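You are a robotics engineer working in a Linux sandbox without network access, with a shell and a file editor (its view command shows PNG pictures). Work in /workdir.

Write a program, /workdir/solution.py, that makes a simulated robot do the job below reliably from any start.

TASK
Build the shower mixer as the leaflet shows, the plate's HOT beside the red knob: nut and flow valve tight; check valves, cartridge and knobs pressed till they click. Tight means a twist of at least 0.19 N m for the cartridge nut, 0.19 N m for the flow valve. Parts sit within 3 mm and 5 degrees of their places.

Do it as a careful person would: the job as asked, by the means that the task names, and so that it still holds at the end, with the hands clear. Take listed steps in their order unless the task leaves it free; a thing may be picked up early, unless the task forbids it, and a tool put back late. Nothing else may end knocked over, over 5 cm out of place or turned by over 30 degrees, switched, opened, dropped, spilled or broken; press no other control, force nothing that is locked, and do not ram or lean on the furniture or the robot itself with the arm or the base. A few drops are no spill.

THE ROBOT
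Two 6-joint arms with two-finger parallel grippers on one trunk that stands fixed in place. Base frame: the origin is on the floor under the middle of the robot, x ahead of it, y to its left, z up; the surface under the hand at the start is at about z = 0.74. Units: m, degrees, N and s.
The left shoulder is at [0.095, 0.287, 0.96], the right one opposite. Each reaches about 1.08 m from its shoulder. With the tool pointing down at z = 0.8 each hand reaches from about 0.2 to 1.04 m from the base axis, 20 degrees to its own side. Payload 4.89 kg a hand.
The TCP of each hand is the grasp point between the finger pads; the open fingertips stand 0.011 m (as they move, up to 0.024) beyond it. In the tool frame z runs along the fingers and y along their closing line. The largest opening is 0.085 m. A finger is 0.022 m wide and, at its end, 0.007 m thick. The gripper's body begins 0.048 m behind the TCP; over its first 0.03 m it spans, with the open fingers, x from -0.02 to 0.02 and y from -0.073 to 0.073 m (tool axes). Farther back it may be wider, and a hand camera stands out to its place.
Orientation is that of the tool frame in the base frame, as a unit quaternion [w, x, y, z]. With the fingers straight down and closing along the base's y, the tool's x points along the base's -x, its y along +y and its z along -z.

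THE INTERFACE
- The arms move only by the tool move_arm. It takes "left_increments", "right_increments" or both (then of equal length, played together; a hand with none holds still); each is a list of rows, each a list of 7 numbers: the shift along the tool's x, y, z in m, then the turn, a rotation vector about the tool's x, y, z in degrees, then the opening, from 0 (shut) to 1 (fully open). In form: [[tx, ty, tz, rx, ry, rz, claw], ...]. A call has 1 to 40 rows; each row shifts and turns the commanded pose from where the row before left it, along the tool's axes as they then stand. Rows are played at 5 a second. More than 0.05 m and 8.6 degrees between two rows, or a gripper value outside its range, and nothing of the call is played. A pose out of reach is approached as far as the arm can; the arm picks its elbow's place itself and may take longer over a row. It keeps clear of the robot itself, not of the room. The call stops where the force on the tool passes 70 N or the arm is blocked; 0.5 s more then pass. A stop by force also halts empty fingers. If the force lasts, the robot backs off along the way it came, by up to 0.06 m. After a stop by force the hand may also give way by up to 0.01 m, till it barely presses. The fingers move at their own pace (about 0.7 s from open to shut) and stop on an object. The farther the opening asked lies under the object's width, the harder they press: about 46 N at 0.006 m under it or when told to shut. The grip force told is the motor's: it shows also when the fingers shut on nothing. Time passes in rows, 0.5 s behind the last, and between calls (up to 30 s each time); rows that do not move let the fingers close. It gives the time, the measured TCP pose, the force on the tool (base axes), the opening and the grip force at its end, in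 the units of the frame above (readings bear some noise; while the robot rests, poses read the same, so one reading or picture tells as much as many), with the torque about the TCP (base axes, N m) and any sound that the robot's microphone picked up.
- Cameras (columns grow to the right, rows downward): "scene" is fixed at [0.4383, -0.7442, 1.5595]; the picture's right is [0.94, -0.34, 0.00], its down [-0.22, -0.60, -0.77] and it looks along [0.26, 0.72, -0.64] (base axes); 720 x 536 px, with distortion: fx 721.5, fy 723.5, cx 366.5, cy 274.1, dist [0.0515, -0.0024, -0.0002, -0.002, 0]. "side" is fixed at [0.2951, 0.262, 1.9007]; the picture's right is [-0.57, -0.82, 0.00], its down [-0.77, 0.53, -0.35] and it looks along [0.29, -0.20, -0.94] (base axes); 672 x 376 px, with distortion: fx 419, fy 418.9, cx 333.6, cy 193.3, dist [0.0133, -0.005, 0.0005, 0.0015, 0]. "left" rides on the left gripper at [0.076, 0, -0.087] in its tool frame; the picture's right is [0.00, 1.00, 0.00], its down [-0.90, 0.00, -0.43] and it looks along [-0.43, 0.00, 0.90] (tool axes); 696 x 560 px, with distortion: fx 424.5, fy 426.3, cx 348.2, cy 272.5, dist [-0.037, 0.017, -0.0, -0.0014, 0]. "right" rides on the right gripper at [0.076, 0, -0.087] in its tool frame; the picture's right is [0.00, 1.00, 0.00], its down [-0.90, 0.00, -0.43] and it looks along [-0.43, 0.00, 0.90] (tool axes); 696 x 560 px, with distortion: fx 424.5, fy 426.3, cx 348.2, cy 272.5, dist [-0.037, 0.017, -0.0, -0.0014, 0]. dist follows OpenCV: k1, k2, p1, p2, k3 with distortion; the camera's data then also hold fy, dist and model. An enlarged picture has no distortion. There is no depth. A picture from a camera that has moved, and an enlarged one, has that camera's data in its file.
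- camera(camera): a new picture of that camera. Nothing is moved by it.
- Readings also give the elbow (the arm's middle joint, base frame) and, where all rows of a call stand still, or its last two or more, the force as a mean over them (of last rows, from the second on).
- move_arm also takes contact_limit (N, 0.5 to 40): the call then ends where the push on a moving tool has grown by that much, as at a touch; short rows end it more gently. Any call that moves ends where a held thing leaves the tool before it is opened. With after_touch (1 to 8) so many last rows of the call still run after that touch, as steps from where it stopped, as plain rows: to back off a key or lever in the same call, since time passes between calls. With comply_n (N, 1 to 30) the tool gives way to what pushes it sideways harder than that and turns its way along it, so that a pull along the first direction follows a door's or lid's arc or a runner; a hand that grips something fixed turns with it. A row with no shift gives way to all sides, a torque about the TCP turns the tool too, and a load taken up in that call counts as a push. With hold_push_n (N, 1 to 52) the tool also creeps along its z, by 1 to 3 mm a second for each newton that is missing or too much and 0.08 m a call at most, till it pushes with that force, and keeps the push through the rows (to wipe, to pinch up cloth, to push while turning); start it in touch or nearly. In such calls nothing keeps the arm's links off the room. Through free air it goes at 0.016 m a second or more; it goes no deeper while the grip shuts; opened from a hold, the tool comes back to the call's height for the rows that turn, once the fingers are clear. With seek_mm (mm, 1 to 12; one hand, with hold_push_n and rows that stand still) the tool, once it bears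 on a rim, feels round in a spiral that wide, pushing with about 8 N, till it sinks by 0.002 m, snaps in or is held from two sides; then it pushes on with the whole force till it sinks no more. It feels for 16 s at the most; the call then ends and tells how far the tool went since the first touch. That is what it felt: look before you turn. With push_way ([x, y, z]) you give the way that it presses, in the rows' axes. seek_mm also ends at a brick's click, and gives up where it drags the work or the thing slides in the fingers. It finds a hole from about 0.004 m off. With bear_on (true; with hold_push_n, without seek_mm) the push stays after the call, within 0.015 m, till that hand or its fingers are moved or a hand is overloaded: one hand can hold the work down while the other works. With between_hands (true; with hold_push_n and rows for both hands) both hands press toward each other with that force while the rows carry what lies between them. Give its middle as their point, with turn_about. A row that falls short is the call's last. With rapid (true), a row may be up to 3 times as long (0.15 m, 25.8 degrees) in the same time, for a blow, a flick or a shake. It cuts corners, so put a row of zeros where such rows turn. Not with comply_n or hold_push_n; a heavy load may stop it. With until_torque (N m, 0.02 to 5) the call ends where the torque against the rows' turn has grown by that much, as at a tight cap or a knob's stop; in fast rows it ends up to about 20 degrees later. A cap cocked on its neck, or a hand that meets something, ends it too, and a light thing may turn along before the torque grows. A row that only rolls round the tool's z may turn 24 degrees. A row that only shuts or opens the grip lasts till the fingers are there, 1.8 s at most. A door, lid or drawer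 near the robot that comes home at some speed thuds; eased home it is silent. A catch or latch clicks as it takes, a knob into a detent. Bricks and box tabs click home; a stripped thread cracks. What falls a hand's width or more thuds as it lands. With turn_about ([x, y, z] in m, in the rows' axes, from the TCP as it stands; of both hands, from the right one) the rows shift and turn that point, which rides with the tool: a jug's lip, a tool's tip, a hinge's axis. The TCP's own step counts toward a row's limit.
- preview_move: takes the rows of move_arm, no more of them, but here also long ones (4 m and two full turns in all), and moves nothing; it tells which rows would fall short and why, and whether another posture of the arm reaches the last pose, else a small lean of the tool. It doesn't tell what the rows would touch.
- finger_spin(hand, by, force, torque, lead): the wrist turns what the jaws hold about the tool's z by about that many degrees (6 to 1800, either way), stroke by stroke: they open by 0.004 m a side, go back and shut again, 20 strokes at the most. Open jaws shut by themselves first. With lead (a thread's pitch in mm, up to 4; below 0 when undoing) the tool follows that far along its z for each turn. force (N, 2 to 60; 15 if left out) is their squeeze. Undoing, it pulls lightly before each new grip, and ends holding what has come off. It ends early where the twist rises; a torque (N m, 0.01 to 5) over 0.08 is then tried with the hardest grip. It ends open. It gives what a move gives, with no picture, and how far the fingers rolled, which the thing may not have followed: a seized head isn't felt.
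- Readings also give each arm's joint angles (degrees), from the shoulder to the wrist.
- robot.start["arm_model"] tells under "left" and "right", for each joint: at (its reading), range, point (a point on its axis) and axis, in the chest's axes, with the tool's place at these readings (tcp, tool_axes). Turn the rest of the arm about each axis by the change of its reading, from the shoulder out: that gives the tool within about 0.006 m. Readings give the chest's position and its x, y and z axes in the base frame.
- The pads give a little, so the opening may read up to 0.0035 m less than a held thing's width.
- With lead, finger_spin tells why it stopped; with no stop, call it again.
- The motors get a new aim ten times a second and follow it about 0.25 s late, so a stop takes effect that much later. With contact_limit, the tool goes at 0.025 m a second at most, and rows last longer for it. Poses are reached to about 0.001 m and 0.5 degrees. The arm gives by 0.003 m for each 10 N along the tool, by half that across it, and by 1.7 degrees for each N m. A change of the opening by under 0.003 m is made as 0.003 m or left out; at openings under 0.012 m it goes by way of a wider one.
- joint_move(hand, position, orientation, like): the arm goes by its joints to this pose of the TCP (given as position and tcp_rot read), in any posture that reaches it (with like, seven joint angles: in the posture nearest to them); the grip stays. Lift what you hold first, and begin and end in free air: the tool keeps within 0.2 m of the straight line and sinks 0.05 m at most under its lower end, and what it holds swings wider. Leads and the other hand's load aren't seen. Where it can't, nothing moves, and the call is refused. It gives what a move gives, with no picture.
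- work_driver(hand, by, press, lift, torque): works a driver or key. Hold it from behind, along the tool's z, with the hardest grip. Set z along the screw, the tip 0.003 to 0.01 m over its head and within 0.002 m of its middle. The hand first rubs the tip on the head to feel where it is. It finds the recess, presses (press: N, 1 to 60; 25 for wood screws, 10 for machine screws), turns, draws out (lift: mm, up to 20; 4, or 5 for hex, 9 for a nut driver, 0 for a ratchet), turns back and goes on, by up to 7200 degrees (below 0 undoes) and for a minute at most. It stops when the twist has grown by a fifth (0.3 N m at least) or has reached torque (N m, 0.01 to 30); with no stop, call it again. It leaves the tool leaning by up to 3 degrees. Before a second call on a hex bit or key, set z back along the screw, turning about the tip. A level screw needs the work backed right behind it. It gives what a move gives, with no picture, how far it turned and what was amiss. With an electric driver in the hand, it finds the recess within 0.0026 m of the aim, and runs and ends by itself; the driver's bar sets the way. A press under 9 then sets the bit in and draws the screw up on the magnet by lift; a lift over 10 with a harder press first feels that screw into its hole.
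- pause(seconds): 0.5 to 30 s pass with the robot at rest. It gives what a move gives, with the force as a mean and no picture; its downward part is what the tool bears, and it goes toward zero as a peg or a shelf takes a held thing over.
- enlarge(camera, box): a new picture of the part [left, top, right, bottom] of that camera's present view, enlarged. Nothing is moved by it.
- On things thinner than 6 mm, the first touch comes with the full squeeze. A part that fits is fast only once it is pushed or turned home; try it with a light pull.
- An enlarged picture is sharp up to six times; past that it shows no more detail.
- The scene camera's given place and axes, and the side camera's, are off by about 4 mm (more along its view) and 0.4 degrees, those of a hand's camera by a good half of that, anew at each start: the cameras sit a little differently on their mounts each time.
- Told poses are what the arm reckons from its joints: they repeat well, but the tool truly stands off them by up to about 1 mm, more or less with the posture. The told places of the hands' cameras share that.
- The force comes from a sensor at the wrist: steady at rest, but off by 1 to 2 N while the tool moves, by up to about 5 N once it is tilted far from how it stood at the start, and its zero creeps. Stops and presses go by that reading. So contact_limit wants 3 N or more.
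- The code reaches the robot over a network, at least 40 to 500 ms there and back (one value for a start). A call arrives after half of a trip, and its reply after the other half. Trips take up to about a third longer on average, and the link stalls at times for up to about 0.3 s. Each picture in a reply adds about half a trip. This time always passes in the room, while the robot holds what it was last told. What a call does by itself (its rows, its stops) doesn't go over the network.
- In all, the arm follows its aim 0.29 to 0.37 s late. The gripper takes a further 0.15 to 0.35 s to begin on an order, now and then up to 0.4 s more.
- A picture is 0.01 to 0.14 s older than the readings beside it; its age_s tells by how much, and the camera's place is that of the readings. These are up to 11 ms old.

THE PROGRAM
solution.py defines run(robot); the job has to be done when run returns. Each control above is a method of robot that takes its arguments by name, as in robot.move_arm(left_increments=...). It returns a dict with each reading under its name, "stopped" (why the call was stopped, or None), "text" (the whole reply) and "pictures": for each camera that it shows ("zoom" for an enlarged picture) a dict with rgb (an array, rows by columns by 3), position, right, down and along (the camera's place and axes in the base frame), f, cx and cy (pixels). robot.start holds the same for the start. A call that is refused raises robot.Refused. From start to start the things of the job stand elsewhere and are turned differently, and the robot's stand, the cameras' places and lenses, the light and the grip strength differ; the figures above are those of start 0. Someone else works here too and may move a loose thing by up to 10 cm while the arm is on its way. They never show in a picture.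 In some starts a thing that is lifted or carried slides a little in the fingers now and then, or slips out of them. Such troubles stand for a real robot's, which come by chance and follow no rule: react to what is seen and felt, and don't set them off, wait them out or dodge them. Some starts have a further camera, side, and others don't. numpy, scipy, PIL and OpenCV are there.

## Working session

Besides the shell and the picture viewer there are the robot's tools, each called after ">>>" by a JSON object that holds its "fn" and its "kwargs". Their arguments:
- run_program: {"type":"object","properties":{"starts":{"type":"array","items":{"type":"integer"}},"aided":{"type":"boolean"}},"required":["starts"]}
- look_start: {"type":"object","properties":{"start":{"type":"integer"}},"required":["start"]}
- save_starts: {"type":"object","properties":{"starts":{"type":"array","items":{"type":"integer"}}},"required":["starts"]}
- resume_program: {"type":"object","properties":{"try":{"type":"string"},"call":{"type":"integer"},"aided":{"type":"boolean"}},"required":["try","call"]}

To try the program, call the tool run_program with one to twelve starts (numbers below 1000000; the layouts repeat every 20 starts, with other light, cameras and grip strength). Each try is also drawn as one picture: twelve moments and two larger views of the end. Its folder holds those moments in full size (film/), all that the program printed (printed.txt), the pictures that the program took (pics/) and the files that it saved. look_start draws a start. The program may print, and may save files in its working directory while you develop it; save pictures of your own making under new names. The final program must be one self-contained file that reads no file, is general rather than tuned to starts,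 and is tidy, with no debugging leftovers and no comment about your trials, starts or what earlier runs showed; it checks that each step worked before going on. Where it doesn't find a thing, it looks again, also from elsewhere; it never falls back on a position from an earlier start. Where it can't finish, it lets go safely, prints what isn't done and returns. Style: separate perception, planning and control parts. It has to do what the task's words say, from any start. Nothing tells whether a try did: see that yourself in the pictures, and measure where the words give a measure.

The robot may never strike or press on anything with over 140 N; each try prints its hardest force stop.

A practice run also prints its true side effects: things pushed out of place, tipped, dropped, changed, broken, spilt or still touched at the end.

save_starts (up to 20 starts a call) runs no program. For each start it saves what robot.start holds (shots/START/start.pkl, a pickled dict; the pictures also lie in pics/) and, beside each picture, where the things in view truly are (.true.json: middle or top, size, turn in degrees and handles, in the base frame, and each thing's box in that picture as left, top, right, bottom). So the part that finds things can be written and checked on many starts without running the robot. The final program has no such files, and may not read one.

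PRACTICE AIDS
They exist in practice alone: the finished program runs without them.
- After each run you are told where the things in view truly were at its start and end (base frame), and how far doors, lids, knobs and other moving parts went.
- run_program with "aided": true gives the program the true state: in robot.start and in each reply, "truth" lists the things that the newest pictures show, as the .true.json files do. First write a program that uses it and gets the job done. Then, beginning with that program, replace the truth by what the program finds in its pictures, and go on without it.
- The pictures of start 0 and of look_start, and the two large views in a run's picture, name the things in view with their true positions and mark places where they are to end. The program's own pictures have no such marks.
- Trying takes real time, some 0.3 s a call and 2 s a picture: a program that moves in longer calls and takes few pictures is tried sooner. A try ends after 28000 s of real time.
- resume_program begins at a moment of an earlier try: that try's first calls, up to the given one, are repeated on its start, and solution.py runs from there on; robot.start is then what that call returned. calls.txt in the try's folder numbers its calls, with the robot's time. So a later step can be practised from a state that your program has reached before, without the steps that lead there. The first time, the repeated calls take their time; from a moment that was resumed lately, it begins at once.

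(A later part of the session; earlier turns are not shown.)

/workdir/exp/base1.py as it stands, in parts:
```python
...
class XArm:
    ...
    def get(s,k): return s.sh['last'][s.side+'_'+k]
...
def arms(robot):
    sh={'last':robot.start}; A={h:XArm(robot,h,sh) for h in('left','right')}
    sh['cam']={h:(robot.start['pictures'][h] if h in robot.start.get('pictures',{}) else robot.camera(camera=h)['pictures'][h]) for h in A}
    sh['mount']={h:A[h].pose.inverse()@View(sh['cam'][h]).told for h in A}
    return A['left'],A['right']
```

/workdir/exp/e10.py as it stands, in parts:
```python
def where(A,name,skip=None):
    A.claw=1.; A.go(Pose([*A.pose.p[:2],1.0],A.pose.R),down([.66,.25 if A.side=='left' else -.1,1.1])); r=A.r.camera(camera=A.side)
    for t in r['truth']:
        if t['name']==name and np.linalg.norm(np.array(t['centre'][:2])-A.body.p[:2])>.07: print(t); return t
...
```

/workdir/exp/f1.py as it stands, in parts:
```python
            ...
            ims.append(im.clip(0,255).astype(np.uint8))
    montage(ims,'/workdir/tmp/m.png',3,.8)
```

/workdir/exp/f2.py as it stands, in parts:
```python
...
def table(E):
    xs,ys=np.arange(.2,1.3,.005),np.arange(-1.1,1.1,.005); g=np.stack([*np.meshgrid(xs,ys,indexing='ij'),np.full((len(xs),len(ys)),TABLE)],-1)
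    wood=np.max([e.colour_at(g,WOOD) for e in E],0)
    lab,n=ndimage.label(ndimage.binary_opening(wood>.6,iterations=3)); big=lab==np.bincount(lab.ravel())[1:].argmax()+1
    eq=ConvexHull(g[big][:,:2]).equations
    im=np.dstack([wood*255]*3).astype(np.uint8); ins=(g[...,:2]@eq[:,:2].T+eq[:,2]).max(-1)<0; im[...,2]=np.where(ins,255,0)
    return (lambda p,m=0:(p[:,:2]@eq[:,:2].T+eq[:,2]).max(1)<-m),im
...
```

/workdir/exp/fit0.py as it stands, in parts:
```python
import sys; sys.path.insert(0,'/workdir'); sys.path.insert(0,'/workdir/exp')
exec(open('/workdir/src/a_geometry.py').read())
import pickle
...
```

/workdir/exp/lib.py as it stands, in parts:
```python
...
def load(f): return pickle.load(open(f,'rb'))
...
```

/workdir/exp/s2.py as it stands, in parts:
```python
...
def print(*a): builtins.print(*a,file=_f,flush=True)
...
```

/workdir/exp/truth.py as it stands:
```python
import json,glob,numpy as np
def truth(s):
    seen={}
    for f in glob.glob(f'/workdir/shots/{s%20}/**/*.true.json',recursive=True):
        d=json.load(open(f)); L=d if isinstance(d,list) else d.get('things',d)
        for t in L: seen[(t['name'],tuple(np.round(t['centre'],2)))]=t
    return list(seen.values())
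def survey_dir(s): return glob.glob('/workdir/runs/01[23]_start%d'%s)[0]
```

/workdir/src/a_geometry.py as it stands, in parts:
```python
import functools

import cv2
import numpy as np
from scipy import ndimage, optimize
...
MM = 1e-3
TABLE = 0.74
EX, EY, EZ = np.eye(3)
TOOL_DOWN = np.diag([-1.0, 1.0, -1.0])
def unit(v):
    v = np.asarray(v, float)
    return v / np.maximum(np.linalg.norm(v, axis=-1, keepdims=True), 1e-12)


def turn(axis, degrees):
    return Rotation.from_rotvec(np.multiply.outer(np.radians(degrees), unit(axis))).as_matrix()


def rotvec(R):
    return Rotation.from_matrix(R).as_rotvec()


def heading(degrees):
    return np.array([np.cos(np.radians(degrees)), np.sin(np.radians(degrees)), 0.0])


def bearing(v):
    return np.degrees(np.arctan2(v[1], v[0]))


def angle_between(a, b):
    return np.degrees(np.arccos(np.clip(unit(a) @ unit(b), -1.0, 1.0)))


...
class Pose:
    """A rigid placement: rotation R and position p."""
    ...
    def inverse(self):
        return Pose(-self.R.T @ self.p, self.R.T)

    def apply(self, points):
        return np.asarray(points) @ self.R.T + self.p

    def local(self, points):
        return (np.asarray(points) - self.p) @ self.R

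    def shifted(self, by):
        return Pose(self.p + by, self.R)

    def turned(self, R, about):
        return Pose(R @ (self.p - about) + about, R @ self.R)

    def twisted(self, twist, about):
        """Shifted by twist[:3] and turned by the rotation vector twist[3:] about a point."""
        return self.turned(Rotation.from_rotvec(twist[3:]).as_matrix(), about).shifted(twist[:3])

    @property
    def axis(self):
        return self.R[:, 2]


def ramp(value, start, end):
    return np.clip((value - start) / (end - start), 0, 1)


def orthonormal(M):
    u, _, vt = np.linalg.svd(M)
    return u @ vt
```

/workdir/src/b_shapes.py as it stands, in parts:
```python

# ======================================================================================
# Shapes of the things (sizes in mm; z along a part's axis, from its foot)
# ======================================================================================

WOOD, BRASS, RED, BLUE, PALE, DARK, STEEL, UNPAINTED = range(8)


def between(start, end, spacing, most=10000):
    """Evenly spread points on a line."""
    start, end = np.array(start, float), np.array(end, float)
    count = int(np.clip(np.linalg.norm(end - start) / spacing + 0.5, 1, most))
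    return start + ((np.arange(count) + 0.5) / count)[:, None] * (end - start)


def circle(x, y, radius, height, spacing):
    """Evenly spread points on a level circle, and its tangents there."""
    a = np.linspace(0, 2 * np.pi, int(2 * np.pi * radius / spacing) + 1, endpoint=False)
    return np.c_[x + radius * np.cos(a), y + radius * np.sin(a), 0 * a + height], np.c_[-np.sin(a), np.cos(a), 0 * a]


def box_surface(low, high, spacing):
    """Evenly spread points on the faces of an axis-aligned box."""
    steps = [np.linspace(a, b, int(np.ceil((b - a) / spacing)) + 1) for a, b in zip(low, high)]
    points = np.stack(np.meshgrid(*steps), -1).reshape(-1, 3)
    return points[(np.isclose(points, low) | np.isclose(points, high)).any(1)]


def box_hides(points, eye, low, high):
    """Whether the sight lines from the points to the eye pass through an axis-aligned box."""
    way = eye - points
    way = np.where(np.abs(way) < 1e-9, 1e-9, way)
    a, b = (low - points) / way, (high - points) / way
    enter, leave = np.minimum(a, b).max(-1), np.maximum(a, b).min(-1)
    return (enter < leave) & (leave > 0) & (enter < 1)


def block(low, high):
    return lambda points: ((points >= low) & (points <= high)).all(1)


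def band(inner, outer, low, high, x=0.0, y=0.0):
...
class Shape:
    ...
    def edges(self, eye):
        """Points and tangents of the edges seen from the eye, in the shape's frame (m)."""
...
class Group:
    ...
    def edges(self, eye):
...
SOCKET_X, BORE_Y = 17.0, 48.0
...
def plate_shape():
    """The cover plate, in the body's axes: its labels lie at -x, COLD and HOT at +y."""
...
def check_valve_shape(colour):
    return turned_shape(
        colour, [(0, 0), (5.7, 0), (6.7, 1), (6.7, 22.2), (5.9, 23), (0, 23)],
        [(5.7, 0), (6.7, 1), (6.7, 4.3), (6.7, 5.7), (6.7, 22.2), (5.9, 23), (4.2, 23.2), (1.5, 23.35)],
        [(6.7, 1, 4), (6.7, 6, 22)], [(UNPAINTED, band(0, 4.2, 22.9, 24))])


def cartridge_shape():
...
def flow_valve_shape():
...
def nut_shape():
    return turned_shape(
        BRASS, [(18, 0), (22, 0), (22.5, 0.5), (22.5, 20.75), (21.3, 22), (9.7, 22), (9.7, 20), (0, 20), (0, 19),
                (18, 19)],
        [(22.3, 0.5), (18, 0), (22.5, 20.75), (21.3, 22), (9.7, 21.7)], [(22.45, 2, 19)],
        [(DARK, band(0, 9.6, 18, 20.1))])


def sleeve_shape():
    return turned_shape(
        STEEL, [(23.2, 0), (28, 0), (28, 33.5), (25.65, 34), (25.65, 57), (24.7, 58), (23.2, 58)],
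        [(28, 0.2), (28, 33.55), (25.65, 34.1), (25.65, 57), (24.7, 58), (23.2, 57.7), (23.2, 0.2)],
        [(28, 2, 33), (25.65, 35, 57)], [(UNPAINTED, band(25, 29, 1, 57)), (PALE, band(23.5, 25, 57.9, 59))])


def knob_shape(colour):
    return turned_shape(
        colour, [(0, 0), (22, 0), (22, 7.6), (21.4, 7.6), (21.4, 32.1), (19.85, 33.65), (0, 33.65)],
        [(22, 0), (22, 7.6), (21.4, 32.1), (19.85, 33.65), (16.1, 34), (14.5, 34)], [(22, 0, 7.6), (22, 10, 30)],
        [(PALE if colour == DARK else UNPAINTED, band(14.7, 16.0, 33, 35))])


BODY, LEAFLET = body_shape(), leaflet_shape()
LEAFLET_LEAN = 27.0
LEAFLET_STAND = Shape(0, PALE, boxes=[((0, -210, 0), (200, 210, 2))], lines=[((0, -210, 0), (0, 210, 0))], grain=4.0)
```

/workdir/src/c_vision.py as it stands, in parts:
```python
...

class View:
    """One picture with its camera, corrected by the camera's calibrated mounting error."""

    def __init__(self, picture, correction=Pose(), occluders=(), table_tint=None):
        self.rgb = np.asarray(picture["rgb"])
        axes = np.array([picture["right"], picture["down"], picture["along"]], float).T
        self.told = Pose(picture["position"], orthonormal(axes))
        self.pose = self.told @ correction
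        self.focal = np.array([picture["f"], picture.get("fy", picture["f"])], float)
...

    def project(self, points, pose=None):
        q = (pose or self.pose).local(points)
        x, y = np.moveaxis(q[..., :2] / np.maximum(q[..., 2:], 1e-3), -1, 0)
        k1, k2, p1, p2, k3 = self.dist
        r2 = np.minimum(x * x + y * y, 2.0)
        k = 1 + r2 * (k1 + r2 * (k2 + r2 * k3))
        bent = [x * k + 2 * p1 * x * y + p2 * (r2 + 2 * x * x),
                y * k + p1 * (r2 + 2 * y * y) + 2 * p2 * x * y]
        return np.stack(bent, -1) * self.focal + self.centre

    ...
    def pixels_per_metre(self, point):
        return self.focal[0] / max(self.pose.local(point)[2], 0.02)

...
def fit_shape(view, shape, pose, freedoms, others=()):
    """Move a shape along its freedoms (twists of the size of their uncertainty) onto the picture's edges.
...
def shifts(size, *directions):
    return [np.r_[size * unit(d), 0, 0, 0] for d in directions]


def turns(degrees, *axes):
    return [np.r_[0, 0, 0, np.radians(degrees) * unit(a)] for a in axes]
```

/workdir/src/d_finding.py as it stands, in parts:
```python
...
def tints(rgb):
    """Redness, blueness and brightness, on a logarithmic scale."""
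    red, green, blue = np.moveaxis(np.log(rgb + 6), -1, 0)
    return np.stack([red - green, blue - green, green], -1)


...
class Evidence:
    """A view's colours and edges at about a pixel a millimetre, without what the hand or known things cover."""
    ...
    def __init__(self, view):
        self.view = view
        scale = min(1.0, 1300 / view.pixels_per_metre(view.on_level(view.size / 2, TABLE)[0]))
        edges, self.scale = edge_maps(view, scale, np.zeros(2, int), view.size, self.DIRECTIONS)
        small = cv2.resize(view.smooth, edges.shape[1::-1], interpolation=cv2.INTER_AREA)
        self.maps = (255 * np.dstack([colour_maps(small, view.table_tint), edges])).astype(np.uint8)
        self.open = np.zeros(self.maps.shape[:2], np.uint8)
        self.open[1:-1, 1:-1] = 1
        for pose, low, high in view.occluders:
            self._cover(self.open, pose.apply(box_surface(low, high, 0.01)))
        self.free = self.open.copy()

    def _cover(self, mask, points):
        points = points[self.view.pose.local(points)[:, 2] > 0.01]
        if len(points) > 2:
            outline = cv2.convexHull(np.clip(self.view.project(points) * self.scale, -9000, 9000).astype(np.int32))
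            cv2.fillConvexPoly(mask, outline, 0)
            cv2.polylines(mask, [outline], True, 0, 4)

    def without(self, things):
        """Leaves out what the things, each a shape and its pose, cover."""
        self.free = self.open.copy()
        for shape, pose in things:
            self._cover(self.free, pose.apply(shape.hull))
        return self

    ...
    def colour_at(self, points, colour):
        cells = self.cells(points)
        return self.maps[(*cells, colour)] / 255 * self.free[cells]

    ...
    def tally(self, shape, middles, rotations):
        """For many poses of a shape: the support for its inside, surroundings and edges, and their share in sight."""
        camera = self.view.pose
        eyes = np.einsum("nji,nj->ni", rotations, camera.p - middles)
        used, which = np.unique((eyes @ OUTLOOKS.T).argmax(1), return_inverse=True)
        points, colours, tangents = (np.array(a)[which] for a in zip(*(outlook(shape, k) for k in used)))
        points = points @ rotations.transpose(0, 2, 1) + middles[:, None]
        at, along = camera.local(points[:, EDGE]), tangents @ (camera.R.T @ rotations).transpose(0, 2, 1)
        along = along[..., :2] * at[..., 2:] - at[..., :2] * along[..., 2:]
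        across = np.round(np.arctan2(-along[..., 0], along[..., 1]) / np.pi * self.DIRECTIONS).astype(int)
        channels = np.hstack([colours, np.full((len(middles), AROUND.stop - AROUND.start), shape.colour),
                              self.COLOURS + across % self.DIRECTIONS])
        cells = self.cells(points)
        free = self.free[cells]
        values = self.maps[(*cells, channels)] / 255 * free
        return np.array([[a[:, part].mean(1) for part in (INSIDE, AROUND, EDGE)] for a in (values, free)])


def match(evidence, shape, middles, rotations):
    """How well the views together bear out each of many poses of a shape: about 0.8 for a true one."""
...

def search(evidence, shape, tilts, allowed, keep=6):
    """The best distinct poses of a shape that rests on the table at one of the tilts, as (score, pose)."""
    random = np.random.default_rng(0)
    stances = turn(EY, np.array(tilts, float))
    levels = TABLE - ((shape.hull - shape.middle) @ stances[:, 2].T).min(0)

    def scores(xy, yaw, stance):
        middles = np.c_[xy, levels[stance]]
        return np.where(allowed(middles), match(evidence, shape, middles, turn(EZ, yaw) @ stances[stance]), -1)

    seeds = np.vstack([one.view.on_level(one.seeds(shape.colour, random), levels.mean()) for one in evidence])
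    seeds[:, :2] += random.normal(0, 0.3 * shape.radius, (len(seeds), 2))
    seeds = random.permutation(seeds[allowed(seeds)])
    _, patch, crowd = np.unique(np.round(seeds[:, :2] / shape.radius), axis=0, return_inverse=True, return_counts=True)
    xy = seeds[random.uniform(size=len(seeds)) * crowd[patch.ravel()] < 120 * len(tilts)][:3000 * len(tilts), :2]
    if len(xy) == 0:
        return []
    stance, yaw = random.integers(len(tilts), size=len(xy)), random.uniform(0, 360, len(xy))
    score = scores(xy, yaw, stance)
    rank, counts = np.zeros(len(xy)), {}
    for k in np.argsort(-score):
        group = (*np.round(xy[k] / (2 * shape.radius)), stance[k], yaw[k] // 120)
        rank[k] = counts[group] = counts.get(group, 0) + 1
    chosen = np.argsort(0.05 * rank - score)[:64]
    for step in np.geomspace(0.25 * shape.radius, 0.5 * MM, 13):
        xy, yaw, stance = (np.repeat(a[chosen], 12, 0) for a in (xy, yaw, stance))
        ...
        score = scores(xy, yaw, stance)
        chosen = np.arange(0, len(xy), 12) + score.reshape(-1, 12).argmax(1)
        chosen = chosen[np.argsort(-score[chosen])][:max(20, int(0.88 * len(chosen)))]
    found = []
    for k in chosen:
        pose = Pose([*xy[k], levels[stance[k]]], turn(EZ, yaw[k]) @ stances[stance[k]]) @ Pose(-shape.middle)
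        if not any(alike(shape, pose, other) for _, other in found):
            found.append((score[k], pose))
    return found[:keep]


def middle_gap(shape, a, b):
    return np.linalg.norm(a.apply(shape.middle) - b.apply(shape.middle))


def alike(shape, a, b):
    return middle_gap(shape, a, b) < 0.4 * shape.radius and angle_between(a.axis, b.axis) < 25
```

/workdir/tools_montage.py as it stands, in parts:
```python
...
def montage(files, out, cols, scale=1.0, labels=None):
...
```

```bash
cd /workdir; rm -f src/e_hand.py; python3 - <<'EOF'
p='/workdir/src/a_geometry.py'; s=open(p).read()
s=s.replace("import functools\n","import functools\nimport itertools\nfrom dataclasses import dataclass\n",1)
s=s.replace('''def bearing(v):
    return np.degrees(np.arctan2(v[1], v[0]))
''','''def bearing(v):
    return np.degrees(np.arctan2(v[..., 1], v[..., 0]))


def wrapped(degrees):
    return (degrees + 180) % 360 - 180
''')
s=s.replace('''    def shifted(self, by):
        return Pose(self.p + by, self.R)
''','''    def shifted(self, by):
        return Pose(self.p + by, self.R)

    def raised(self, by):
        return self.shifted(by * EZ)

    def gap(self, other):
        """Distance (m) and angle (degrees) to another pose."""
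        return np.linalg.norm(self.p - other.p), np.degrees(np.linalg.norm(rotvec(self.R.T @ other.R)))
''')
s=s.replace('''    @property
    def axis(self):
        return self.R[:, 2]
''','''    @property
    def axis(self):
        return self.R[:, 2]

    @property
    def yaw(self):
        return bearing(self.R[:, 1]) - 90

    @property
    def tilt(self):
        return angle_between(self.axis, EZ)


def stacked(poses):
    return np.array([pose.p for pose in poses]), np.array([pose.R for pose in poses])


def carried(points, positions, rotations):
    """The points of a moving frame at each of its poses."""
    return points @ rotations.transpose(0, 2, 1) + positions[:, None]
''')
open(p,'w').write(s)

p='/workdir/src/b_shapes.py'; s=open(p).read()
s+='''

# ======================================================================================
# The hand (tool frame)
# ======================================================================================

WIDEST = 0.085
CAMERA_AT, CAMERA_LEAN = np.array([0.076, 0.0, -0.087]), 25.5
WRIST_AT = np.array([0.0, 0.0, -0.242])
PAD_HALF_WIDTH, PAD_LENGTH, PALM_AT = 0.011, 0.0375, -0.048
PALM_BOXES = np.array([((-20, -70, -100), (20, 70, -48)), ((-38, -38, -200), (38, 38, -82)),
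                       ((-55, -17, -123), (-30, 17, -86)), ((30, -19, -119), (98, 19, -84))]) * MM


def fingertip(width):
    """How far the fingertips stand beyond the TCP at an opening."""
    return np.interp(width / MM, [0, 14, 30, 45, 56, 70, 85], [24.3, 24.6, 23.6, 21.9, 19.9, 16.3, 11.2]) * MM


def finger_boxes(width):
    """Boxes around the pads, the fingers and their knuckles."""
    half, tip = width / 2 / MM, fingertip(width) / MM
    one = np.array([((-11, half, tip - 37.5), (11, half + 7.5, tip)),
                    ((-11, half, tip - 37.5), (11, half + 13, tip - 6)),
                    ((-14, half + 2, tip - 45), (14, half + 22, tip - 28)),
                    ((-20, half + 2, tip - 80), (20, half + 32, tip - 40))]) * MM
    return np.vstack([one, np.sort(one * [1, -1, 1], 1)])


@functools.lru_cache(None)
def hand_points(width, spacing):
    fingers = [box_surface(low, high, spacing) for low, high in finger_boxes(width)]
    return np.vstack(fingers + [box_surface(low - 3 * MM, high + 3 * MM, 0.012) for low, high in PALM_BOXES])


def tool_axes(yaw, tilt=0.0):
    """The tool pointing down, tilted toward its heading, with the camera behind it."""
    return turn(EZ, yaw) @ turn(EY, -tilt) @ TOOL_DOWN


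def looking_at(target, distance, yaw, pitch):
    """The tool's pose from which its camera looks at the target, pitched from straight down toward the heading."""
    axes = tool_axes(yaw, pitch - CAMERA_LEAN)
    return Pose(target - distance * tool_axes(yaw, pitch)[:, 2] - axes @ CAMERA_AT, axes)


# ======================================================================================
# The parts, in the leaflet's order
# ======================================================================================


@dataclass(frozen=True)
class Grip:
    """A stretch along a part's axis where the fingers can hold it (mm).

    tips is the fingertips' height on the upright part when it is fitted by this grip; spins are the
    turns of the hand about the axis that suit it.
    """
    width: float
    low: float
    high: float
    tips: float = None
    y: float = 0.0
    spins: tuple = tuple(range(0, 360, 15))


@dataclass(eq=False)
class Part:
    """A part, its seat on the body (mm) and what is known of it.

    clear is the height of its foot above which it is free of its seat; within engaged of the seat it has found
    its way in. rests are the tilts at which it can lie on the table, the usual one first. symmetry is the turn
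    after which it looks the same, 0 if it is round. lead is its thread's pitch.
    """
    name: str
    shape: Shape
    seat: tuple
    clear: float
    engaged: float
    grips: tuple
    rests: tuple
    clicks: bool = False
    lead: float = 0.0
    symmetry: float = 0.0
    pose: Pose = None
    last_seen: np.ndarray = None
    fitted: bool = False

    def place(self, pose):
        self.pose, self.last_seen = pose, pose.apply(self.shape.middle)


def parts_in_order():
    valve, knob = (Grip(13.4, 1, 22, tips=12),), (Grip(44, 1, 32, tips=10),)
    sleeve, sleeve_grips = sleeve_shape(), (Grip(51.3, 35, 57, tips=38), Grip(56, 1, 33))
    hexagon = Grip(40, 24, 35, tips=26, spins=tuple(range(30, 360, 60)))
    collars = tuple(Grip(58.8, 4, 13, tips=4.5, y=y) for y in (BORE_Y, -BORE_Y))
    return [
        Part("blue check valve", check_valve_shape(BLUE), (-SOCKET_X, 0, 40), 50, 5, valve, (90, 0, 180), clicks=True),
        Part("red check valve", check_valve_shape(RED), (SOCKET_X, 0, 40), 50, 5, valve, (90, 0, 180), clicks=True),
        Part("cartridge", cartridge_shape(), (0, BORE_Y, 40), 70, 24, (Grip(18, 35, 51, tips=36), Grip(26, 2, 33)),
             (90, 0), clicks=True),
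        Part("cartridge nut", nut_shape(), (0, BORE_Y, 56), 112, 7, (Grip(45, 1, 20, tips=4),), (0, 90, 180), lead=1.6),
        Part("flow valve", flow_valve_shape(), (0, -BORE_Y, 46), 70, 8, (hexagon, Grip(18, 37, 45), Grip(25.8, 2, 23)),
             (80, 0), lead=1.5, symmetry=60),
        Part("cartridge's sleeve", sleeve, (0, BORE_Y, 40), 112, 3, sleeve_grips, (0, 90, 180)),
        Part("flow valve's sleeve", sleeve, (0, -BORE_Y, 40), 112, 3, sleeve_grips, (0, 90, 180)),
        Part("cover plate", plate_shape(), (0, 0, 74), 112, 3, collars, (0,), symmetry=360),
        Part("red knob", knob_shape(RED), (0, BORE_Y, 96), 112, 7, knob, (0, 90, 180), clicks=True),
        Part("black knob", knob_shape(DARK), (0, -BORE_Y, 96), 112, 7, knob, (0, 90, 180), clicks=True)]
'''
open(p,'w').write(s)

p='/workdir/src/c_vision.py'; s=open(p).read()
a=s.index('class View:'); b=s.index('    def project(self')
s=s[:a]+'''class Camera:
    """What is learnt about a hand's camera: its mounting error, its arm's offset and the tint it gives the table."""

    def __init__(self):
        self.correction, self.offset, self.table_tint = Pose(), np.zeros(3), np.zeros(3)


class View:
    """One picture with its camera; occluders are the boxes, each with its frame, that the hand fills."""

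    def __init__(self, picture, camera, occluders=()):
        self.rgb = np.asarray(picture["rgb"])
        axes = np.array([picture["right"], picture["down"], picture["along"]], float).T
        self.told = Pose(picture["position"], orthonormal(axes))
        self.camera, self.occluders = camera, occluders
        self.focal = np.array([picture["f"], picture.get("fy", picture["f"])], float)
        self.centre = np.array([picture["cx"], picture["cy"]], float)
        self.dist = np.array(picture.get("dist", np.zeros(5)), float)
        self.size = np.array(self.rgb.shape[1::-1])
        self.smooth = cv2.GaussianBlur(self.rgb.astype(np.float32), (0, 0), 0.8)

    @property
    def pose(self):
        return self.told.shifted(self.camera.offset) @ self.camera.correction

'''+s[b:]
s+='''

def calibrate(camera, views, fits):
    """Finds the camera's mounting error from the body's poses as fitted in several views; gives the body's pose."""
    marks = np.array([(0, BORE_Y, 70), (0, -BORE_Y, 70), (SOCKET_X, 0, 50), (-SOCKET_X, 0, 50)]
                     + list(itertools.product((-49, 49), (-95, 95), [18]))) * MM
    seen = [view.project(fit.apply(marks)) for view, fit in zip(views, fits)]

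    def unpack(x):
        return Pose().twisted(x[:6], np.zeros(3)), Pose(x[6:9], turn(EZ, x[9]))

    def misses(x):
        correction, body = unpack(x)
        gaps = [(view.project(body.apply(marks), view.told @ correction) - pixels) / view.pixels_per_metre(body.p)
                for view, pixels in zip(views, seen)]
        return np.concatenate([np.ravel(gaps) / MM, x[:3] / 0.01, x[3:6] / 0.02])

    solution = optimize.least_squares(misses, np.r_[np.zeros(6), fits[0].p, fits[0].yaw], x_scale="jac")
    camera.correction, body = unpack(solution.x)
    return body
'''
open(p,'w').write(s)

p='/workdir/src/d_finding.py'; s=open(p).read()
s=s.replace("view.table_tint","view.camera.table_tint")
s=s.replace("points = points @ rotations.transpose(0, 2, 1) + middles[:, None]","points = carried(points, middles, rotations)")
s=s.replace("self._cover(self.open, pose.apply(box_surface(low, high, 0.01)))","self._cover(self.open, pose.apply(box_surface(low - MM, high + MM, 0.02)))")
s=s.replace('''def search(evidence, shape, tilts, allowed, keep=6):
    """The best distinct poses of a shape that rests on the table at one of the tilts, as (score, pose)."""''','''def search(evidence, shape, tilts, allowed, yaws=(-180, 180)):
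    """The best distinct poses of a shape that rests on the table at one of the tilts, as (score, pose)."""''')
s=s.replace('''        return np.where(allowed(middles), match(evidence, shape, middles, turn(EZ, yaw) @ stances[stance]), -1)''','''        valid = allowed(middles) & (wrapped(yaw) >= yaws[0]) & (wrapped(yaw) <= yaws[1])
        return np.where(valid, match(evidence, shape, middles, turn(EZ, yaw) @ stances[stance]), -1)''')
s=s.replace("random.uniform(0, 360, len(xy))","random.uniform(*yaws, len(xy))")
s=s.replace("    return found[:keep]\n","    return found\n")
open(p,'w').write(s)
EOF
cat > src/e_scene.py <<'EOF'


# ======================================================================================
# Perception: the scene
# ======================================================================================

FOUND_SCORE, FITTED_QUALITY = 0.42, 0.4


def learn_table_tint(camera, views):
    pixels = np.vstack([view.smooth[:int(0.55 * view.size[1]):4, ::4].reshape(-1, 3) for view in views])
    camera.table_tint = np.median(tints(pixels), 0)


def resting_freedoms(part, pose):
    """How the pose of a part on the table may differ from a rough one."""
    freedoms = shifts(2.5 * MM, EX, EY)
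    if 20 < pose.tilt < 160 or part.symmetry == 360:
        freedoms += turns(np.degrees(1.5 * MM / part.shape.radius), EZ)
    if part.symmetry == 60:
        freedoms += turns(15 if pose.tilt < 20 else 4, pose.axis)
    return freedoms


class Scene:
    """Where the table, the mixer's body, the leaflet and the parts are."""

    def __init__(self):
        self.parts = parts_in_order()
        self.outline = self.body = self.leaflet = None

    def inset(self, points):
        """How far inside the table's edge the points lie."""
        return -(points[..., :2] @ self.outline[:, :2].T + self.outline[:, 2]).max(-1)

    def seat(self, part):
        return self.body @ Pose(np.array(part.seat) * MM)

    def assembly(self):
        return [(BODY, self.body)] + [(part.shape, self.seat(part)) for part in self.parts if part.fitted]

    def loose(self):
        return [part for part in self.parts if not part.fitted]

    def things(self, but=None):
        """Each known thing's shape and pose."""
        things = self.assembly()
        if self.leaflet is not None:
            things += [(LEAFLET, self.leaflet), (LEAFLET_STAND, Pose(self.leaflet.p, turn(EZ, self.leaflet.yaw)))]
        return things + [(part.shape, part.pose) for part in self.loose() if part.pose is not None and part is not but]

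    def find_fixtures(self, evidence):
        """Finds the table's outline, the body and the leaflet; tells whether the body was found."""
        grid = np.stack(np.meshgrid(np.arange(0.15, 1.4, 0.005), np.arange(-1.1, 1.1, 0.005), [TABLE]), -1)[:, :, 0]
        wood = np.max([one.colour_at(grid, WOOD) for one in evidence], 0) > 0.6
        patches, count = ndimage.label(ndimage.binary_opening(wood, iterations=3))
        if count == 0:
            return False
        self.outline = ConvexHull(grid[patches == 1 + np.bincount(patches.ravel())[1:].argmax()][:, :2]).equations
        bodies = search(evidence, BODY, (0,), lambda middles: self.inset(middles) > 0)
        if not bodies or bodies[0][0] < FOUND_SCORE:
            return False
        self.body = bodies[0][1]
        self.find_leaflet(evidence)
        return True

    def find_leaflet(self, evidence):
        leaflets = search([one.without(self.assembly()) for one in evidence], LEAFLET, (LEAFLET_LEAN,),
                          lambda middles: self.inset(middles) > 0.08, yaws=(-40, 40))
        if leaflets and leaflets[0][0] > FOUND_SCORE:
            self.leaflet = leaflets[0][1]

    def candidates(self, evidence, part, near=None, within=np.inf):
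        """Poses on the table where the part may be, the likeliest first."""
        def allowed(middles):
            close = True if near is None else np.linalg.norm(middles[:, :2] - near[:2], axis=1) < within
            return (self.inset(middles) > 0) & close

        things = self.things(but=part)
        found = search([one.without(things) for one in evidence], part.shape, part.rests, allowed)
        found = [(score + 0.05 * (abs(pose.tilt - part.rests[0]) < 1), pose) for score, pose in found]
        return [pose for score, pose in sorted(found, key=lambda entry: -entry[0]) if score > FOUND_SCORE]

    def find_parts(self, evidence):
        """Places all loose parts that the views show, the large ones first, since they can hide look-alikes."""
        for part in self.loose():
            part.pose = None
        for part in sorted(self.loose(), key=lambda part: (part.shape.colour == STEEL, -part.shape.radius)):
            poses = self.candidates(evidence, part)
            if poses:
                part.place(poses[0])

    def review(self, evidence, but):
        """Brings the loose parts that lie in full view up to date; those that are gone lose their pose."""
        for part in self.loose():
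            if part is but or part.pose is None:
                continue
            evidence.without(self.things(but=part))
            if evidence.free[evidence.cells(part.pose.apply(part.shape.hull))].mean() < 0.95:
                continue
            pose, quality = fit_shape(evidence.view, part.shape, part.pose, resting_freedoms(part, part.pose))
            if quality > FITTED_QUALITY:
                part.place(pose)
                continue
            poses = self.candidates([evidence], part, part.last_seen, 0.15)
            if poses:
                part.place(poses[0])
            else:
                part.pose = None

    def identify(self, view, part, poses):
        """The best fit among rough poses of a part and their reversals, if the close view bears it out."""
        shape, others = part.shape, self.things(but=part)
        others = [(other, pose) for other, pose in others if other not in (LEAFLET, LEAFLET_STAND)]
        trials = []
        for pose in poses:
            for trial in (pose, pose.turned(turn(EZ, 180), pose.apply(shape.middle))):
                if middle_gap(shape, trial, poses[0]) < shape.radius and not any(alike(shape, trial, t) for t in trials):
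                    trials.append(trial)
        fits = [fit_shape(view, shape, pose, resting_freedoms(part, pose), others) for pose in trials[:6]]
        expected = part.rests[0] if part.pose is None else part.pose.tilt
        pose, quality = max(fits, key=lambda fit: fit[1] + 0.1 * (abs(fit[0].tilt - expected) < 20))
        return pose if quality > FITTED_QUALITY else None
EOF
cat > src/f_planning.py <<'EOF'


# ======================================================================================
# Planning
# ======================================================================================

LOOK_HEIGHT = 0.075


class Kinematics:
    """One arm's joints, from the robot's arm model."""

    def __init__(self, model, chest):
        limits = np.array(model["range"], float)
        live = limits[:, 1] > limits[:, 0]
        self.limits, self.at = limits[live], np.array(model["at"], float)[live]
        self.points = chest.apply(np.array(model["point"])[live])
        self.axes = unit(np.array(model["axis"])[live]) @ chest.R.T
        self.home = chest @ Pose(model["tcp"], orthonormal(np.array(model["tool_axes"], float).T))
        self.base = self.points[0]

    def forward(self, joints):
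        R, shift, points, axes = np.tile(np.eye(3), (len(joints), 1, 1)), np.zeros((len(joints), 3)), [], []
        for point, axis, angle in zip(self.points, self.axes, (joints - self.at).T):
            points.append(R @ point + shift)
            axes.append(R @ axis)
            R = R @ turn(axis, angle)
            shift = points[-1] - R @ point
        return R @ self.home.p + shift, R @ self.home.R, np.stack(points, 1), np.stack(axes, 1)

    def solve(self, positions, rotations):
        """For each pose: the joint angles, whether they are safely usable, and points along the forearm and wrist."""
        wrists = positions + rotations @ WRIST_AT
        joints = np.tile(self.at, (len(positions), 1))
        joints[:, 0] += wrapped(bearing(wrists - self.base) - bearing(self.home.p - self.base))
        for _ in range(16):
            tcp, R, points, axes = self.forward(joints)
            wrist = tcp + R @ WRIST_AT
            error = np.hstack([wrists - wrist, 0.2 * (rotations[..., 2] - R[..., 2])])
            J = np.dstack([np.cross(axes, wrist[:, None] - points), 0.2 * np.cross(axes, R[:, None, :, 2])])[:, :5]
            step = np.linalg.solve(J @ J.transpose(0, 2, 1) + 1e-5 * np.eye(5), J @ error[..., None])[..., 0]
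            joints[:, :5] += np.degrees(step) / np.maximum(1, np.abs(step).max(1, keepdims=True) / 0.35)
        roll = bearing(np.einsum("nji,nj->ni", R, rotations[..., 0])) * np.sign(self.axes[5] @ self.home.axis)
        joints[:, 5] = wrapped(joints[:, 5] + roll)
        usable = (np.abs(error).max(1) < MM) & ((joints > self.limits[:, 0] + 12)
                                                & (joints < self.limits[:, 1] - 12)).all(1)
        for point in (positions, wrists):
            own_side = point[:, 1] * np.sign(self.base[1])
            usable &= (point[:, 0] > 0.26) & (own_side > -np.minimum(0.32, point[:, 0] - 0.26))
            usable &= np.linalg.norm((point - self.base)[:, :2], axis=1) > 0.3
        chain = [points[:, 2], points[:, 3], points[:, 4], wrist]
        links = [a + share * (b - a) for a, b in zip(chain, chain[1:]) for share in (0.25, 0.5, 0.75, 1)]
        camera = positions + rotations @ CAMERA_AT
        usable &= np.linalg.norm(np.stack(links[:4], 1) - camera[:, None], axis=2).min(1) > 0.11
        return joints, usable, np.stack(links, 1)

    def strain(self, joints):
        """Grows as the elbow straightens and the wrist nears the ends of its travel."""
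        return ramp(joints[:, 2], 70, 10) ** 2 * 2 + ramp(np.abs(joints[:, 5]), 20, 160) ** 2 * 1.5


class Obstacles:
    """The heights of the things on the table, on a grid. Whatever is clear of them stays so on its way up."""

    CELL, CORNER, SIZE = 2 * MM, np.array([0.1, -1.1]), np.array([650, 1100])
    LINK_RADIUS = 0.065

    def __init__(self, things):
        self.tops = np.zeros(self.SIZE, np.float32)
        for shape, pose in things:
            points = pose.apply(shape.surface)
            np.maximum.at(self.tops, self.cells(points), points[:, 2])
        self.grown = {}

    def cells(self, points):
        return tuple(np.clip(((points[..., k] - self.CORNER[k]) / self.CELL).astype(int), 0, self.SIZE[k] - 1)
                     for k in (0, 1))

    def lift(self, points, margin, floor=0.0):
        """How far each set of points has to rise to clear the things by the margin, and the table by the floor."""
        if margin not in self.grown:
            size = 2 * int(round(margin / self.CELL)) + 1
            kernel = cv2.getStructuringElement(cv2.MORPH_ELLIPSE if size < 30 else cv2.MORPH_RECT, (size, size))
            self.grown[margin] = cv2.dilate(self.tops, kernel) + margin
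        return (np.maximum(self.grown[margin][self.cells(points)], TABLE + floor) - points[..., 2]).max(-1)

    def room(self, points):
        """Level distance from each point to the nearest thing."""
        return self.CELL * cv2.distanceTransform((self.tops == 0).astype(np.uint8), cv2.DIST_L2, 5)[self.cells(points)]


@functools.lru_cache(None)
def design_grasp(shape, grip, lean, tilts):
    """Where the tool holds a part when it leans by an angle from the part's axis, and the length of its hold (mm).

    The pose is given in the frame of the grip's axis, closing along y. The fingers stay off a table that
    the part rests on at any of the tilts.
    """
    axes, tip = tool_axes(0, lean), fingertip(grip.width * MM)
    flat = axes[:, [0, 2]]
    surface = shape.surface - [0, grip.y * MM, 0]
    line = np.outer(np.arange(grip.low, grip.high + 0.1) * MM, EZ) @ flat
    wider = np.unique(np.round(surface[np.abs(surface[:, 1]) > (grip.width / 2 + 0.6) * MM] @ flat / MM), axis=0) * MM
    steps = np.arange(-0.02, 0.02, 0.5 * MM)
    tips = line.mean(0) + [0, 0.008] + np.stack(np.meshgrid(steps, steps), -1).reshape(-1, 2)
    inside = np.minimum(PAD_HALF_WIDTH - np.abs(line[:, 0] - tips[:, :1]),
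                        PAD_LENGTH / 2 - np.abs(line[:, 1] - tips[:, 1:] + PAD_LENGTH / 2))
    hold = ramp(inside, 0, 5 * MM).sum(1)
    spare = np.full(len(tips), 3 * MM)
    for tilt in tilts:
        down = -turn(EY, tilt)[2]
        reach = tips @ (down @ flat) + PAD_HALF_WIDTH * abs(down @ axes[:, 0])
        spare = np.minimum(spare, (surface @ down).max() - reach)
    merit = np.minimum(hold, 14) + 0.5 * spare / MM - 0.06 * np.abs(tips - [0, 0.009] - shape.middle @ flat).sum(1) / MM
    valid = (spare > 0.8 * MM) & (hold > 2) & (tips[:, 1] - tip + PALM_AT + 4 * MM < (surface @ axes[:, 2]).min())
    for k in np.flatnonzero(valid)[np.argsort(-merit[valid])]:
        if not ((np.abs(wider[:, 0] - tips[k, 0]) < PAD_HALF_WIDTH + MM) & (wider[:, 1] < tips[k, 1] + MM)).any():
            return Pose(flat @ (tips[k] - [0, tip]), axes), hold[k]
    return None, 0.0


@dataclass
class Plan:
    """One handling of a part: the hand takes it at grasp and brings it to goal, a pose of the part."""
    cost: float
    side: str
    grasp: Pose
    grip: Grip
    opening: float
    tilt: float = 0.0
    goal: Pose = None
    fits: bool = False


class Planner:
    """Chooses grasps, places and routes that the arms can reach and that keep clear of the scene."""

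    CLEARANCE_COSTS = ((10 * MM, 0.3), (6 * MM, 0.6), (3.5 * MM, 1.5), (1.2 * MM, np.inf))

    def __init__(self, scene, arms):
        self.scene, self.arms = scene, arms

    def assess(self, side, poses, opening, obstacles):
        """The cost of each tool pose, entered from above; infinite where it is out of reach or blocked."""
        positions, rotations = stacked(poses)
        arm = self.arms[side]
        joints, usable, links = arm.solve(positions, rotations)
        usable &= arm.solve(positions + LOOK_HEIGHT * EZ, rotations)[1]
        usable &= obstacles.lift(links, Obstacles.LINK_RADIUS) < 0
        cost = np.where(usable, arm.strain(joints), np.inf)
        points = carried(hand_points(round(opening, 3), 4 * MM), positions[usable], rotations[usable])
        for margin, price in self.CLEARANCE_COSTS:
            cost[usable] += np.where(obstacles.lift(points, margin) > 0, price, 0)
        return cost

    def rank(self, plans, obstacles):
        """The plans whose grasps can be made, with the cost of those added, the cheapest first."""
        def key(plan):
            return plan.side, plan.opening

        for (side, opening), group in itertools.groupby(sorted(plans, key=key), key):
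            group = list(group)
            for plan, cost in zip(group, self.assess(side, [plan.grasp for plan in group], opening, obstacles)):
                plan.cost += cost
        return sorted((plan for plan in plans if plan.cost < np.inf), key=lambda plan: plan.cost)

    def variants(self, cost, grasp, grip, **more):
        """A grasp by either arm, with the fingers opened generously or sparingly."""
        return [Plan(cost + price, side, grasp, grip, min(grip.width * MM + extra, WIDEST), **more)
                for side in self.arms for extra, price in ((14 * MM, 0.0), (7 * MM, 0.7))]

    def fittings(self, part, pose, obstacles):
        """Plans that take the upright part from above and bring it to its seat."""
        if pose.tilt > 12:
            return []
        seat, plans = self.scene.seat(part), []
        for grip in (grip for grip in part.grips if grip.tips is not None):
            at = np.array([0, grip.y, grip.tips]) * MM + fingertip(grip.width * MM) * EZ
            holds = [Pose(at, tool_axes(spin)) for spin in grip.spins]
            ends = {side: self.assess(side, [seat @ hold for hold in holds], (grip.width + 12) * MM, obstacles)
                    for side in self.arms}
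            for k, hold in enumerate(holds):
                for plan in self.variants(0.0, pose @ hold, grip, fits=True):
                    end = k if part.symmetry == 360 else ends[plan.side].argmin()
                    plan.cost, plan.goal = plan.cost + ends[plan.side][end], seat @ holds[end] @ hold.inverse()
                    plans.append(plan)
        return self.rank([plan for plan in plans if plan.cost < np.inf], obstacles)

    def turnovers(self, part, pose, obstacles, tilts):
        """Plans, as yet without a goal, whose grasps let the part be put down at one of the tilts."""
        now, plans = 5 * round(pose.tilt / 5), []
        for grip, tilt, tool_tilt in itertools.product(part.grips, tilts, (0, -20, 20, -40, -50)):
            lean = now + tool_tilt
            if abs(lean - tilt) > 50:
                continue
            hold, length = design_grasp(part.shape, grip, lean, (now, tilt))
            if hold is None:
                continue
            cost = 2 * ramp(length, 12, 2) + abs(tool_tilt) / 100 + abs(lean - tilt) / 100
            frames = [turn(EZ, bearing(pose.axis)) @ turn(EY, pose.tilt)]
            if not 12 < pose.tilt < 168:
                frames = [pose.R @ turn(EZ, spin) for spin in grip.spins]
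            flips = (0, 180) if abs(tool_tilt) <= 20 and len(frames) == 1 else (0,)
            for frame, flip in itertools.product(frames, flips):
                grasp = Pose(pose.apply([0, grip.y * MM, 0]), frame) @ hold @ Pose(R=turn(EZ, flip))
                plans += self.variants(cost, grasp, grip, tilt=tilt)
        return self.rank(plans, obstacles)

    def goal_on_table(self, part, side, held, tilt, opening, start, obstacles, onward):
        """A free place for the part, held so and coming from start, that onward approves of."""
        xs, ys = np.meshgrid(np.arange(0.35, 1.0, 0.03), np.arange(-0.7, 0.7, 0.03))
        spots = np.c_[xs.ravel(), ys.ravel(), np.full(xs.size, TABLE)]
        room, inset = obstacles.room(spots) - part.shape.radius, self.scene.inset(spots) - part.shape.radius
        seat = self.scene.seat(part).p

        def distance(point):
            return np.linalg.norm((spots - point)[:, :2], axis=1)

        nearest = min(self.arms, key=lambda name: np.linalg.norm(self.arms[name].base - seat))
        cost = distance(start) + 0.7 * distance(seat) + 0.3 * ramp(room, 0.11, 0.04) + 0.4 * ramp(inset, 0.16, 0.05)
        for name in {side, nearest}:
            cost += 0.6 * ramp(np.abs(distance(self.arms[name].base) - 0.6), 0.12, 0.3)
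        cost[(room < 0.035) | (inset < 0.04)] = np.inf
        now = start_axes = self.arms[side].pose.R
        for k in np.argsort(cost)[:60:2]:
            if cost[k] == np.inf:
                break
            goals = [self.resting(part, held, tilt, spots[k], yaw) for yaw in range(0, 360, 20)]
            tools = [goal @ held.inverse() for goal in goals]
            costs = self.assess(side, tools, opening, obstacles)
            for j in np.argsort(costs)[:9]:
                if costs[j] < 2.5 and onward(goals[j]):
                    return goals[j]
        return None

    @staticmethod
    def resting(part, held, tilt, spot, yaw):
        """The part's pose at rest on a spot, turned so that the hand's closing line lies level."""
        closing, upper = held.R[1], -held.R[2]
        side = unit(closing - closing[2] * EZ)
        if np.cross(side, EZ) @ upper > 0 and tilt > 0:
            side = -side
        R = turn(EZ, yaw) @ turn(EY, tilt) @ np.array([np.cross(side, EZ), side, EZ])
        pose = Pose(spot, R) @ Pose(-part.shape.middle)
        return pose.raised(TABLE - pose.apply(part.shape.hull)[:, 2].min())

    def can_go_on(self, part, pose, obstacles):
        """Whether a part at this pose can be fitted, or stood up, without trouble."""
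        plans = self.fittings(part, pose, obstacles) if pose.tilt < 12 else self.turnovers(part, pose, obstacles, (0,))
        return bool(plans) and plans[0].cost < 6

    def plan(self, part, bias):
        """The next handling of a part; bias adds a cost to each plan."""
        obstacles = Obstacles(self.scene.things(but=part))
        plans = self.fittings(part, part.pose, obstacles)
        for plan in self.turnovers(part, part.pose, obstacles, [tilt for tilt in part.rests if tilt <= 90]):
            plan.cost += 6 + 2.5 * (plan.tilt > 0) + 2.5 * (plan.tilt > 0 and part.pose.tilt < 12)
            plans.append(plan)
        tried = []
        for plan in sorted(plans, key=lambda plan: plan.cost + bias(plan)):
            if plan.fits:
                return plan
            held = plan.grasp.inverse() @ part.pose
            key = (plan.side, plan.tilt, round(held.R[2, 2], 1), round(held.R[0, 2], 1))
            if key not in tried and len(tried) < 6:
                tried.append(key)
                plan.goal = self.goal_on_table(part, plan.side, held, plan.tilt, plan.opening, part.last_seen,
                                               obstacles, lambda goal: self.can_go_on(part, goal, obstacles))
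                if plan.goal is not None:
                    return plan
        return None

    def route(self, side, start, goal, width, load=None, but=None):
        """Poses that lead the tool from start to goal over the things; a load (its points) is kept low."""
        obstacles = Obstacles(self.scene.things(but=but))
        points = hand_points(round(width, 3), 12 * MM)
        margin, floor = (0.016, 0.08) if load is None else (0.01, 0.012)
        if load is not None:
            points = np.vstack([points, load])
        way = (goal.p - start.p) * [1, 1, 0]
        aside = np.cross(EZ, unit(way) if np.linalg.norm(way) > 0.01 else EY)
        vias = [start.p + way / 2] + [start.p + share * way + sign * offset * aside for share in (0.2, 0.5, 0.8)
                                      for offset in (0.05, 0.1, 0.16, 0.24) for sign in (-1, 1)]
        swing = wrapped(goal.yaw - start.yaw)
        for sweep in (swing, swing - 360 * np.sign(swing)):
            options = []
            for via in vias:
                positions, rotations = self._sweep(start, via, goal, sweep)
                if load is not None:
                    positions[:, 2] = TABLE
                needed = positions[:, 2] + obstacles.lift(carried(points, positions, rotations), margin, floor)
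                positions[:, 2] = self._drape(np.maximum(positions[:, 2], needed))
                steps = np.linalg.norm(np.diff(np.vstack([start.p, positions, goal.p]), axis=0), axis=1)
                cost = steps.sum()
                if load is not None:
                    lowest = carried(load, positions, rotations)[..., 2].min(1)
                    risk = 15 * (lowest - TABLE) + 10 * ramp(self.scene.inset(positions), 0.08, 0.0)
                    cost += (risk[1:] * steps[1:-1]).sum()
                options.append((cost, positions, rotations))
            for _, positions, rotations in sorted(options, key=lambda option: option[0]):
                links = self.arms[side].solve(positions, rotations)[2]
                needed = positions[:, 2] + obstacles.lift(links, Obstacles.LINK_RADIUS)
                positions[:, 2] = np.maximum(positions[:, 2], self._drape(needed))
                joints, usable, _ = self.arms[side].solve(positions, rotations)
                if usable[4:].all() and np.abs(np.diff(joints, axis=0)).max() < 40:
                    return [Pose(p, R) for p, R in zip(positions, rotations)] + [goal]
        return None

    @staticmethod
    def _sweep(start, via, goal, sweep):
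        """Poses along two straight legs, turning evenly about the vertical by sweep and tilting evenly."""
        corners = np.array([start.p, via, goal.p])
        along = np.r_[0, np.cumsum(np.linalg.norm(np.diff(corners[:, :2], axis=0), axis=1) + 1e-6)]
        first, last = turn(EZ, -start.yaw) @ start.R, turn(EZ, -goal.yaw) @ goal.R
        tilting = rotvec(last @ first.T)
        count = int(max(along[-1] / 0.015, abs(sweep) / 6, np.degrees(np.linalg.norm(tilting)) / 5)) + 2
        shares = np.linspace(0, 1, count)
        positions = np.c_[np.interp(shares * along[-1], along, corners[:, 0]),
                          np.interp(shares * along[-1], along, corners[:, 1]),
                          np.interp(shares, (0, 1), corners[::2, 2])]
        tilts = Rotation.from_rotvec(np.outer(shares, tilting)).as_matrix()
        return positions, turn(EZ, start.yaw + shares * sweep) @ tilts @ first

    @staticmethod
    def _drape(heights):
        """The lowest gently sloping profile that stays above the heights and their neighbours."""
        apart = np.abs(np.subtract.outer(np.arange(len(heights)), np.arange(len(heights))))
        return (heights - 0.02 * np.maximum(apart - 1, 0)).max(1)

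    def viewpoints(self, side, target, distances, pitches):
        """Tool poses from which the arm can look at the target, the easiest first."""
        facing = bearing(target - self.arms[side].base)
        poses = [looking_at(target, distance, facing + yaw, pitch)
                 for distance, pitch, yaw in itertools.product(distances, pitches, (0, -40, 40, -80, 80))]
        costs = self.assess(side, poses, WIDEST, Obstacles(self.scene.things())) + 0.01 * np.arange(len(poses))
        return [poses[k] for k in np.argsort(costs) if costs[k] < 2.0]
EOF
python3 - <<'EOF'
p='/workdir/src/f_planning.py'; s=open(p).read()
s=s.replace("        now = start_axes = self.arms[side].pose.R\n","")
open(p,'w').write(s)
EOF
cd exp; cat > p1.py <<'EOF'
from lib import *
from truth import *
import os
def old_views(s):
    V=[]; cams=[Camera(),Camera()]
    for k in range(6):
        pic=load(survey_dir(s)+f'/sv{k}.pkl'); T=Pose(*pic['tool'])
        V.append(View(pic,cams[k>1],[(T,lo,hi) for lo,hi in np.vstack([finger_boxes(pic['width']),PALM_BOXES[:1]])]))
    learn_table_tint(cams[0],V[:2]); learn_table_tint(cams[1],V[2:]); return V
def kin(s):
    st=load(f'/workdir/shots/{s}/start.pkl'); chest=Pose(st['chest position'],np.array(st['chest axes']).T)
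    return {h:Kinematics(st['arm_model'][h],chest) for h in('left','right')},st
def scene_of(s):
    f=f'/workdir/tmp/scene{s}.pkl'; sc=Scene()
    if not os.path.exists(f):
        E=[Evidence(v) for v in old_views(s)]; sc.find_fixtures(E); sc.find_parts(E)
        pickle.dump((sc.outline,[(p.p,p.R) if p else None for p in [sc.body,sc.leaflet]+[q.pose for q in sc.parts]]),open(f,'wb'))
    sc.outline,P=load(f); P=[Pose(*p) if p else None for p in P]; sc.body,sc.leaflet=P[:2]
    if abs(wrapped(sc.body.yaw))>90: sc.body=sc.body@Pose(R=turn(EZ,180))
    for q,p in zip(sc.parts,P[2:]):
        if p: q.place(p)
    return sc
if __name__=='__main__':
  for s in map(int,sys.argv[1:]):
    t=time.time(); sc=scene_of(s); T=truth(s); l=sc.body.inverse()@sc.leaflet
    out=f'{s} leaf {l.p[:2]*1e3} {wrapped(l.yaw):.0f}'
    for q in sc.parts:
        if q.pose is None: out+=' MISSING '+q.name; continue
        tt=min(T,key=lambda t:np.linalg.norm(q.last_seen[:2]-t['centre'][:2])); e=np.linalg.norm(q.last_seen[:2]-tt['centre'][:2])
        if e>.01 or abs(tt['tilt']-q.pose.tilt)>20 or tt['name'].split()[-1]!=q.name.split()[-1]: out+=f" [{q.name}->{tt['name']} {e*1e3:.0f} tilt {q.pose.tilt:.0f}]"
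    print(out,'t=%.0f'%(time.time()-t),flush=True)
EOF
cat > par.sh <<'EOF'
#!/bin/bash
export OMP_NUM_THREADS=1
python3 $1 0 1 2 3 4 5 6 7 8 9 > ../tmp/a.txt 2>&1 & python3 $1 10 11 12 13 14 15 16 17 18 19 > ../tmp/b.txt 2>&1; wait; cat ../tmp/a.txt ../tmp/b.txt
EOF
chmod +x par.sh; rm -f ../tmp/scene*.pkl; ./par.sh p1.py
```

```text
0 leaf [174.29  -7.13] -1 t=21
1 leaf [185.93 -34.78] -1 [flow valve's sleeve->flow knob 12 tilt 0] [black knob->trim sleeve 4 tilt 180] t=18
2 leaf [169.54 105.56] -7 t=19
3 leaf [175.3   16.74] -1 t=20
4 leaf [113.64 -25.74] -1 t=19
5 leaf [164.7   46.68] 3 t=16
6 leaf [135.43  70.32] -4 t=20
7 leaf [182.53  24.53] -3 t=15
8 leaf [195.99 -17.31] 2 t=16
9 leaf [ 151.68 -103.26] 1 t=13
10 leaf [196.6   75.61] -1 t=20
11 leaf [161.63  87.19] -2 t=21
12 leaf [170.75  -1.18] 4 t=20
13 leaf [118.84 -32.4 ] 14 t=19
14 leaf [130.65 -62.44] -7 t=17
15 leaf [203.26   9.41] 3 t=18
16 leaf [148.53 125.16] 2 t=20
17 leaf [166.12 113.43] 2 t=15
18 leaf [105.26 105.03] -3 t=13
19 leaf [167.44  45.42] -6 t=15
```

```bash
cd /workdir/exp; cat > v1.py <<'EOF'
from p1 import *
ims=[]
for s in (4,8,13):
    sc=scene_of(s); V=old_views(s)
    for k in (0,2,5):
        v=V[k]; im=v.rgb[:,:,::-1].copy()
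        for shape,pose in sc.things():
            p,_=shape.edges(pose.local(v.pose.p)); 
            for uv in v.project(pose.apply(p))[::1 if shape is LEAFLET else 4]: cv2.circle(im,tuple(uv.clip(-999,999).astype(int)),2 if shape is LEAFLET else 0,(0,255,0),-1)
        ims.append(im)
montage(ims,'/workdir/tmp/m.png',3,.8)
EOF
python3 v1.py
```

```text
(no output)
```

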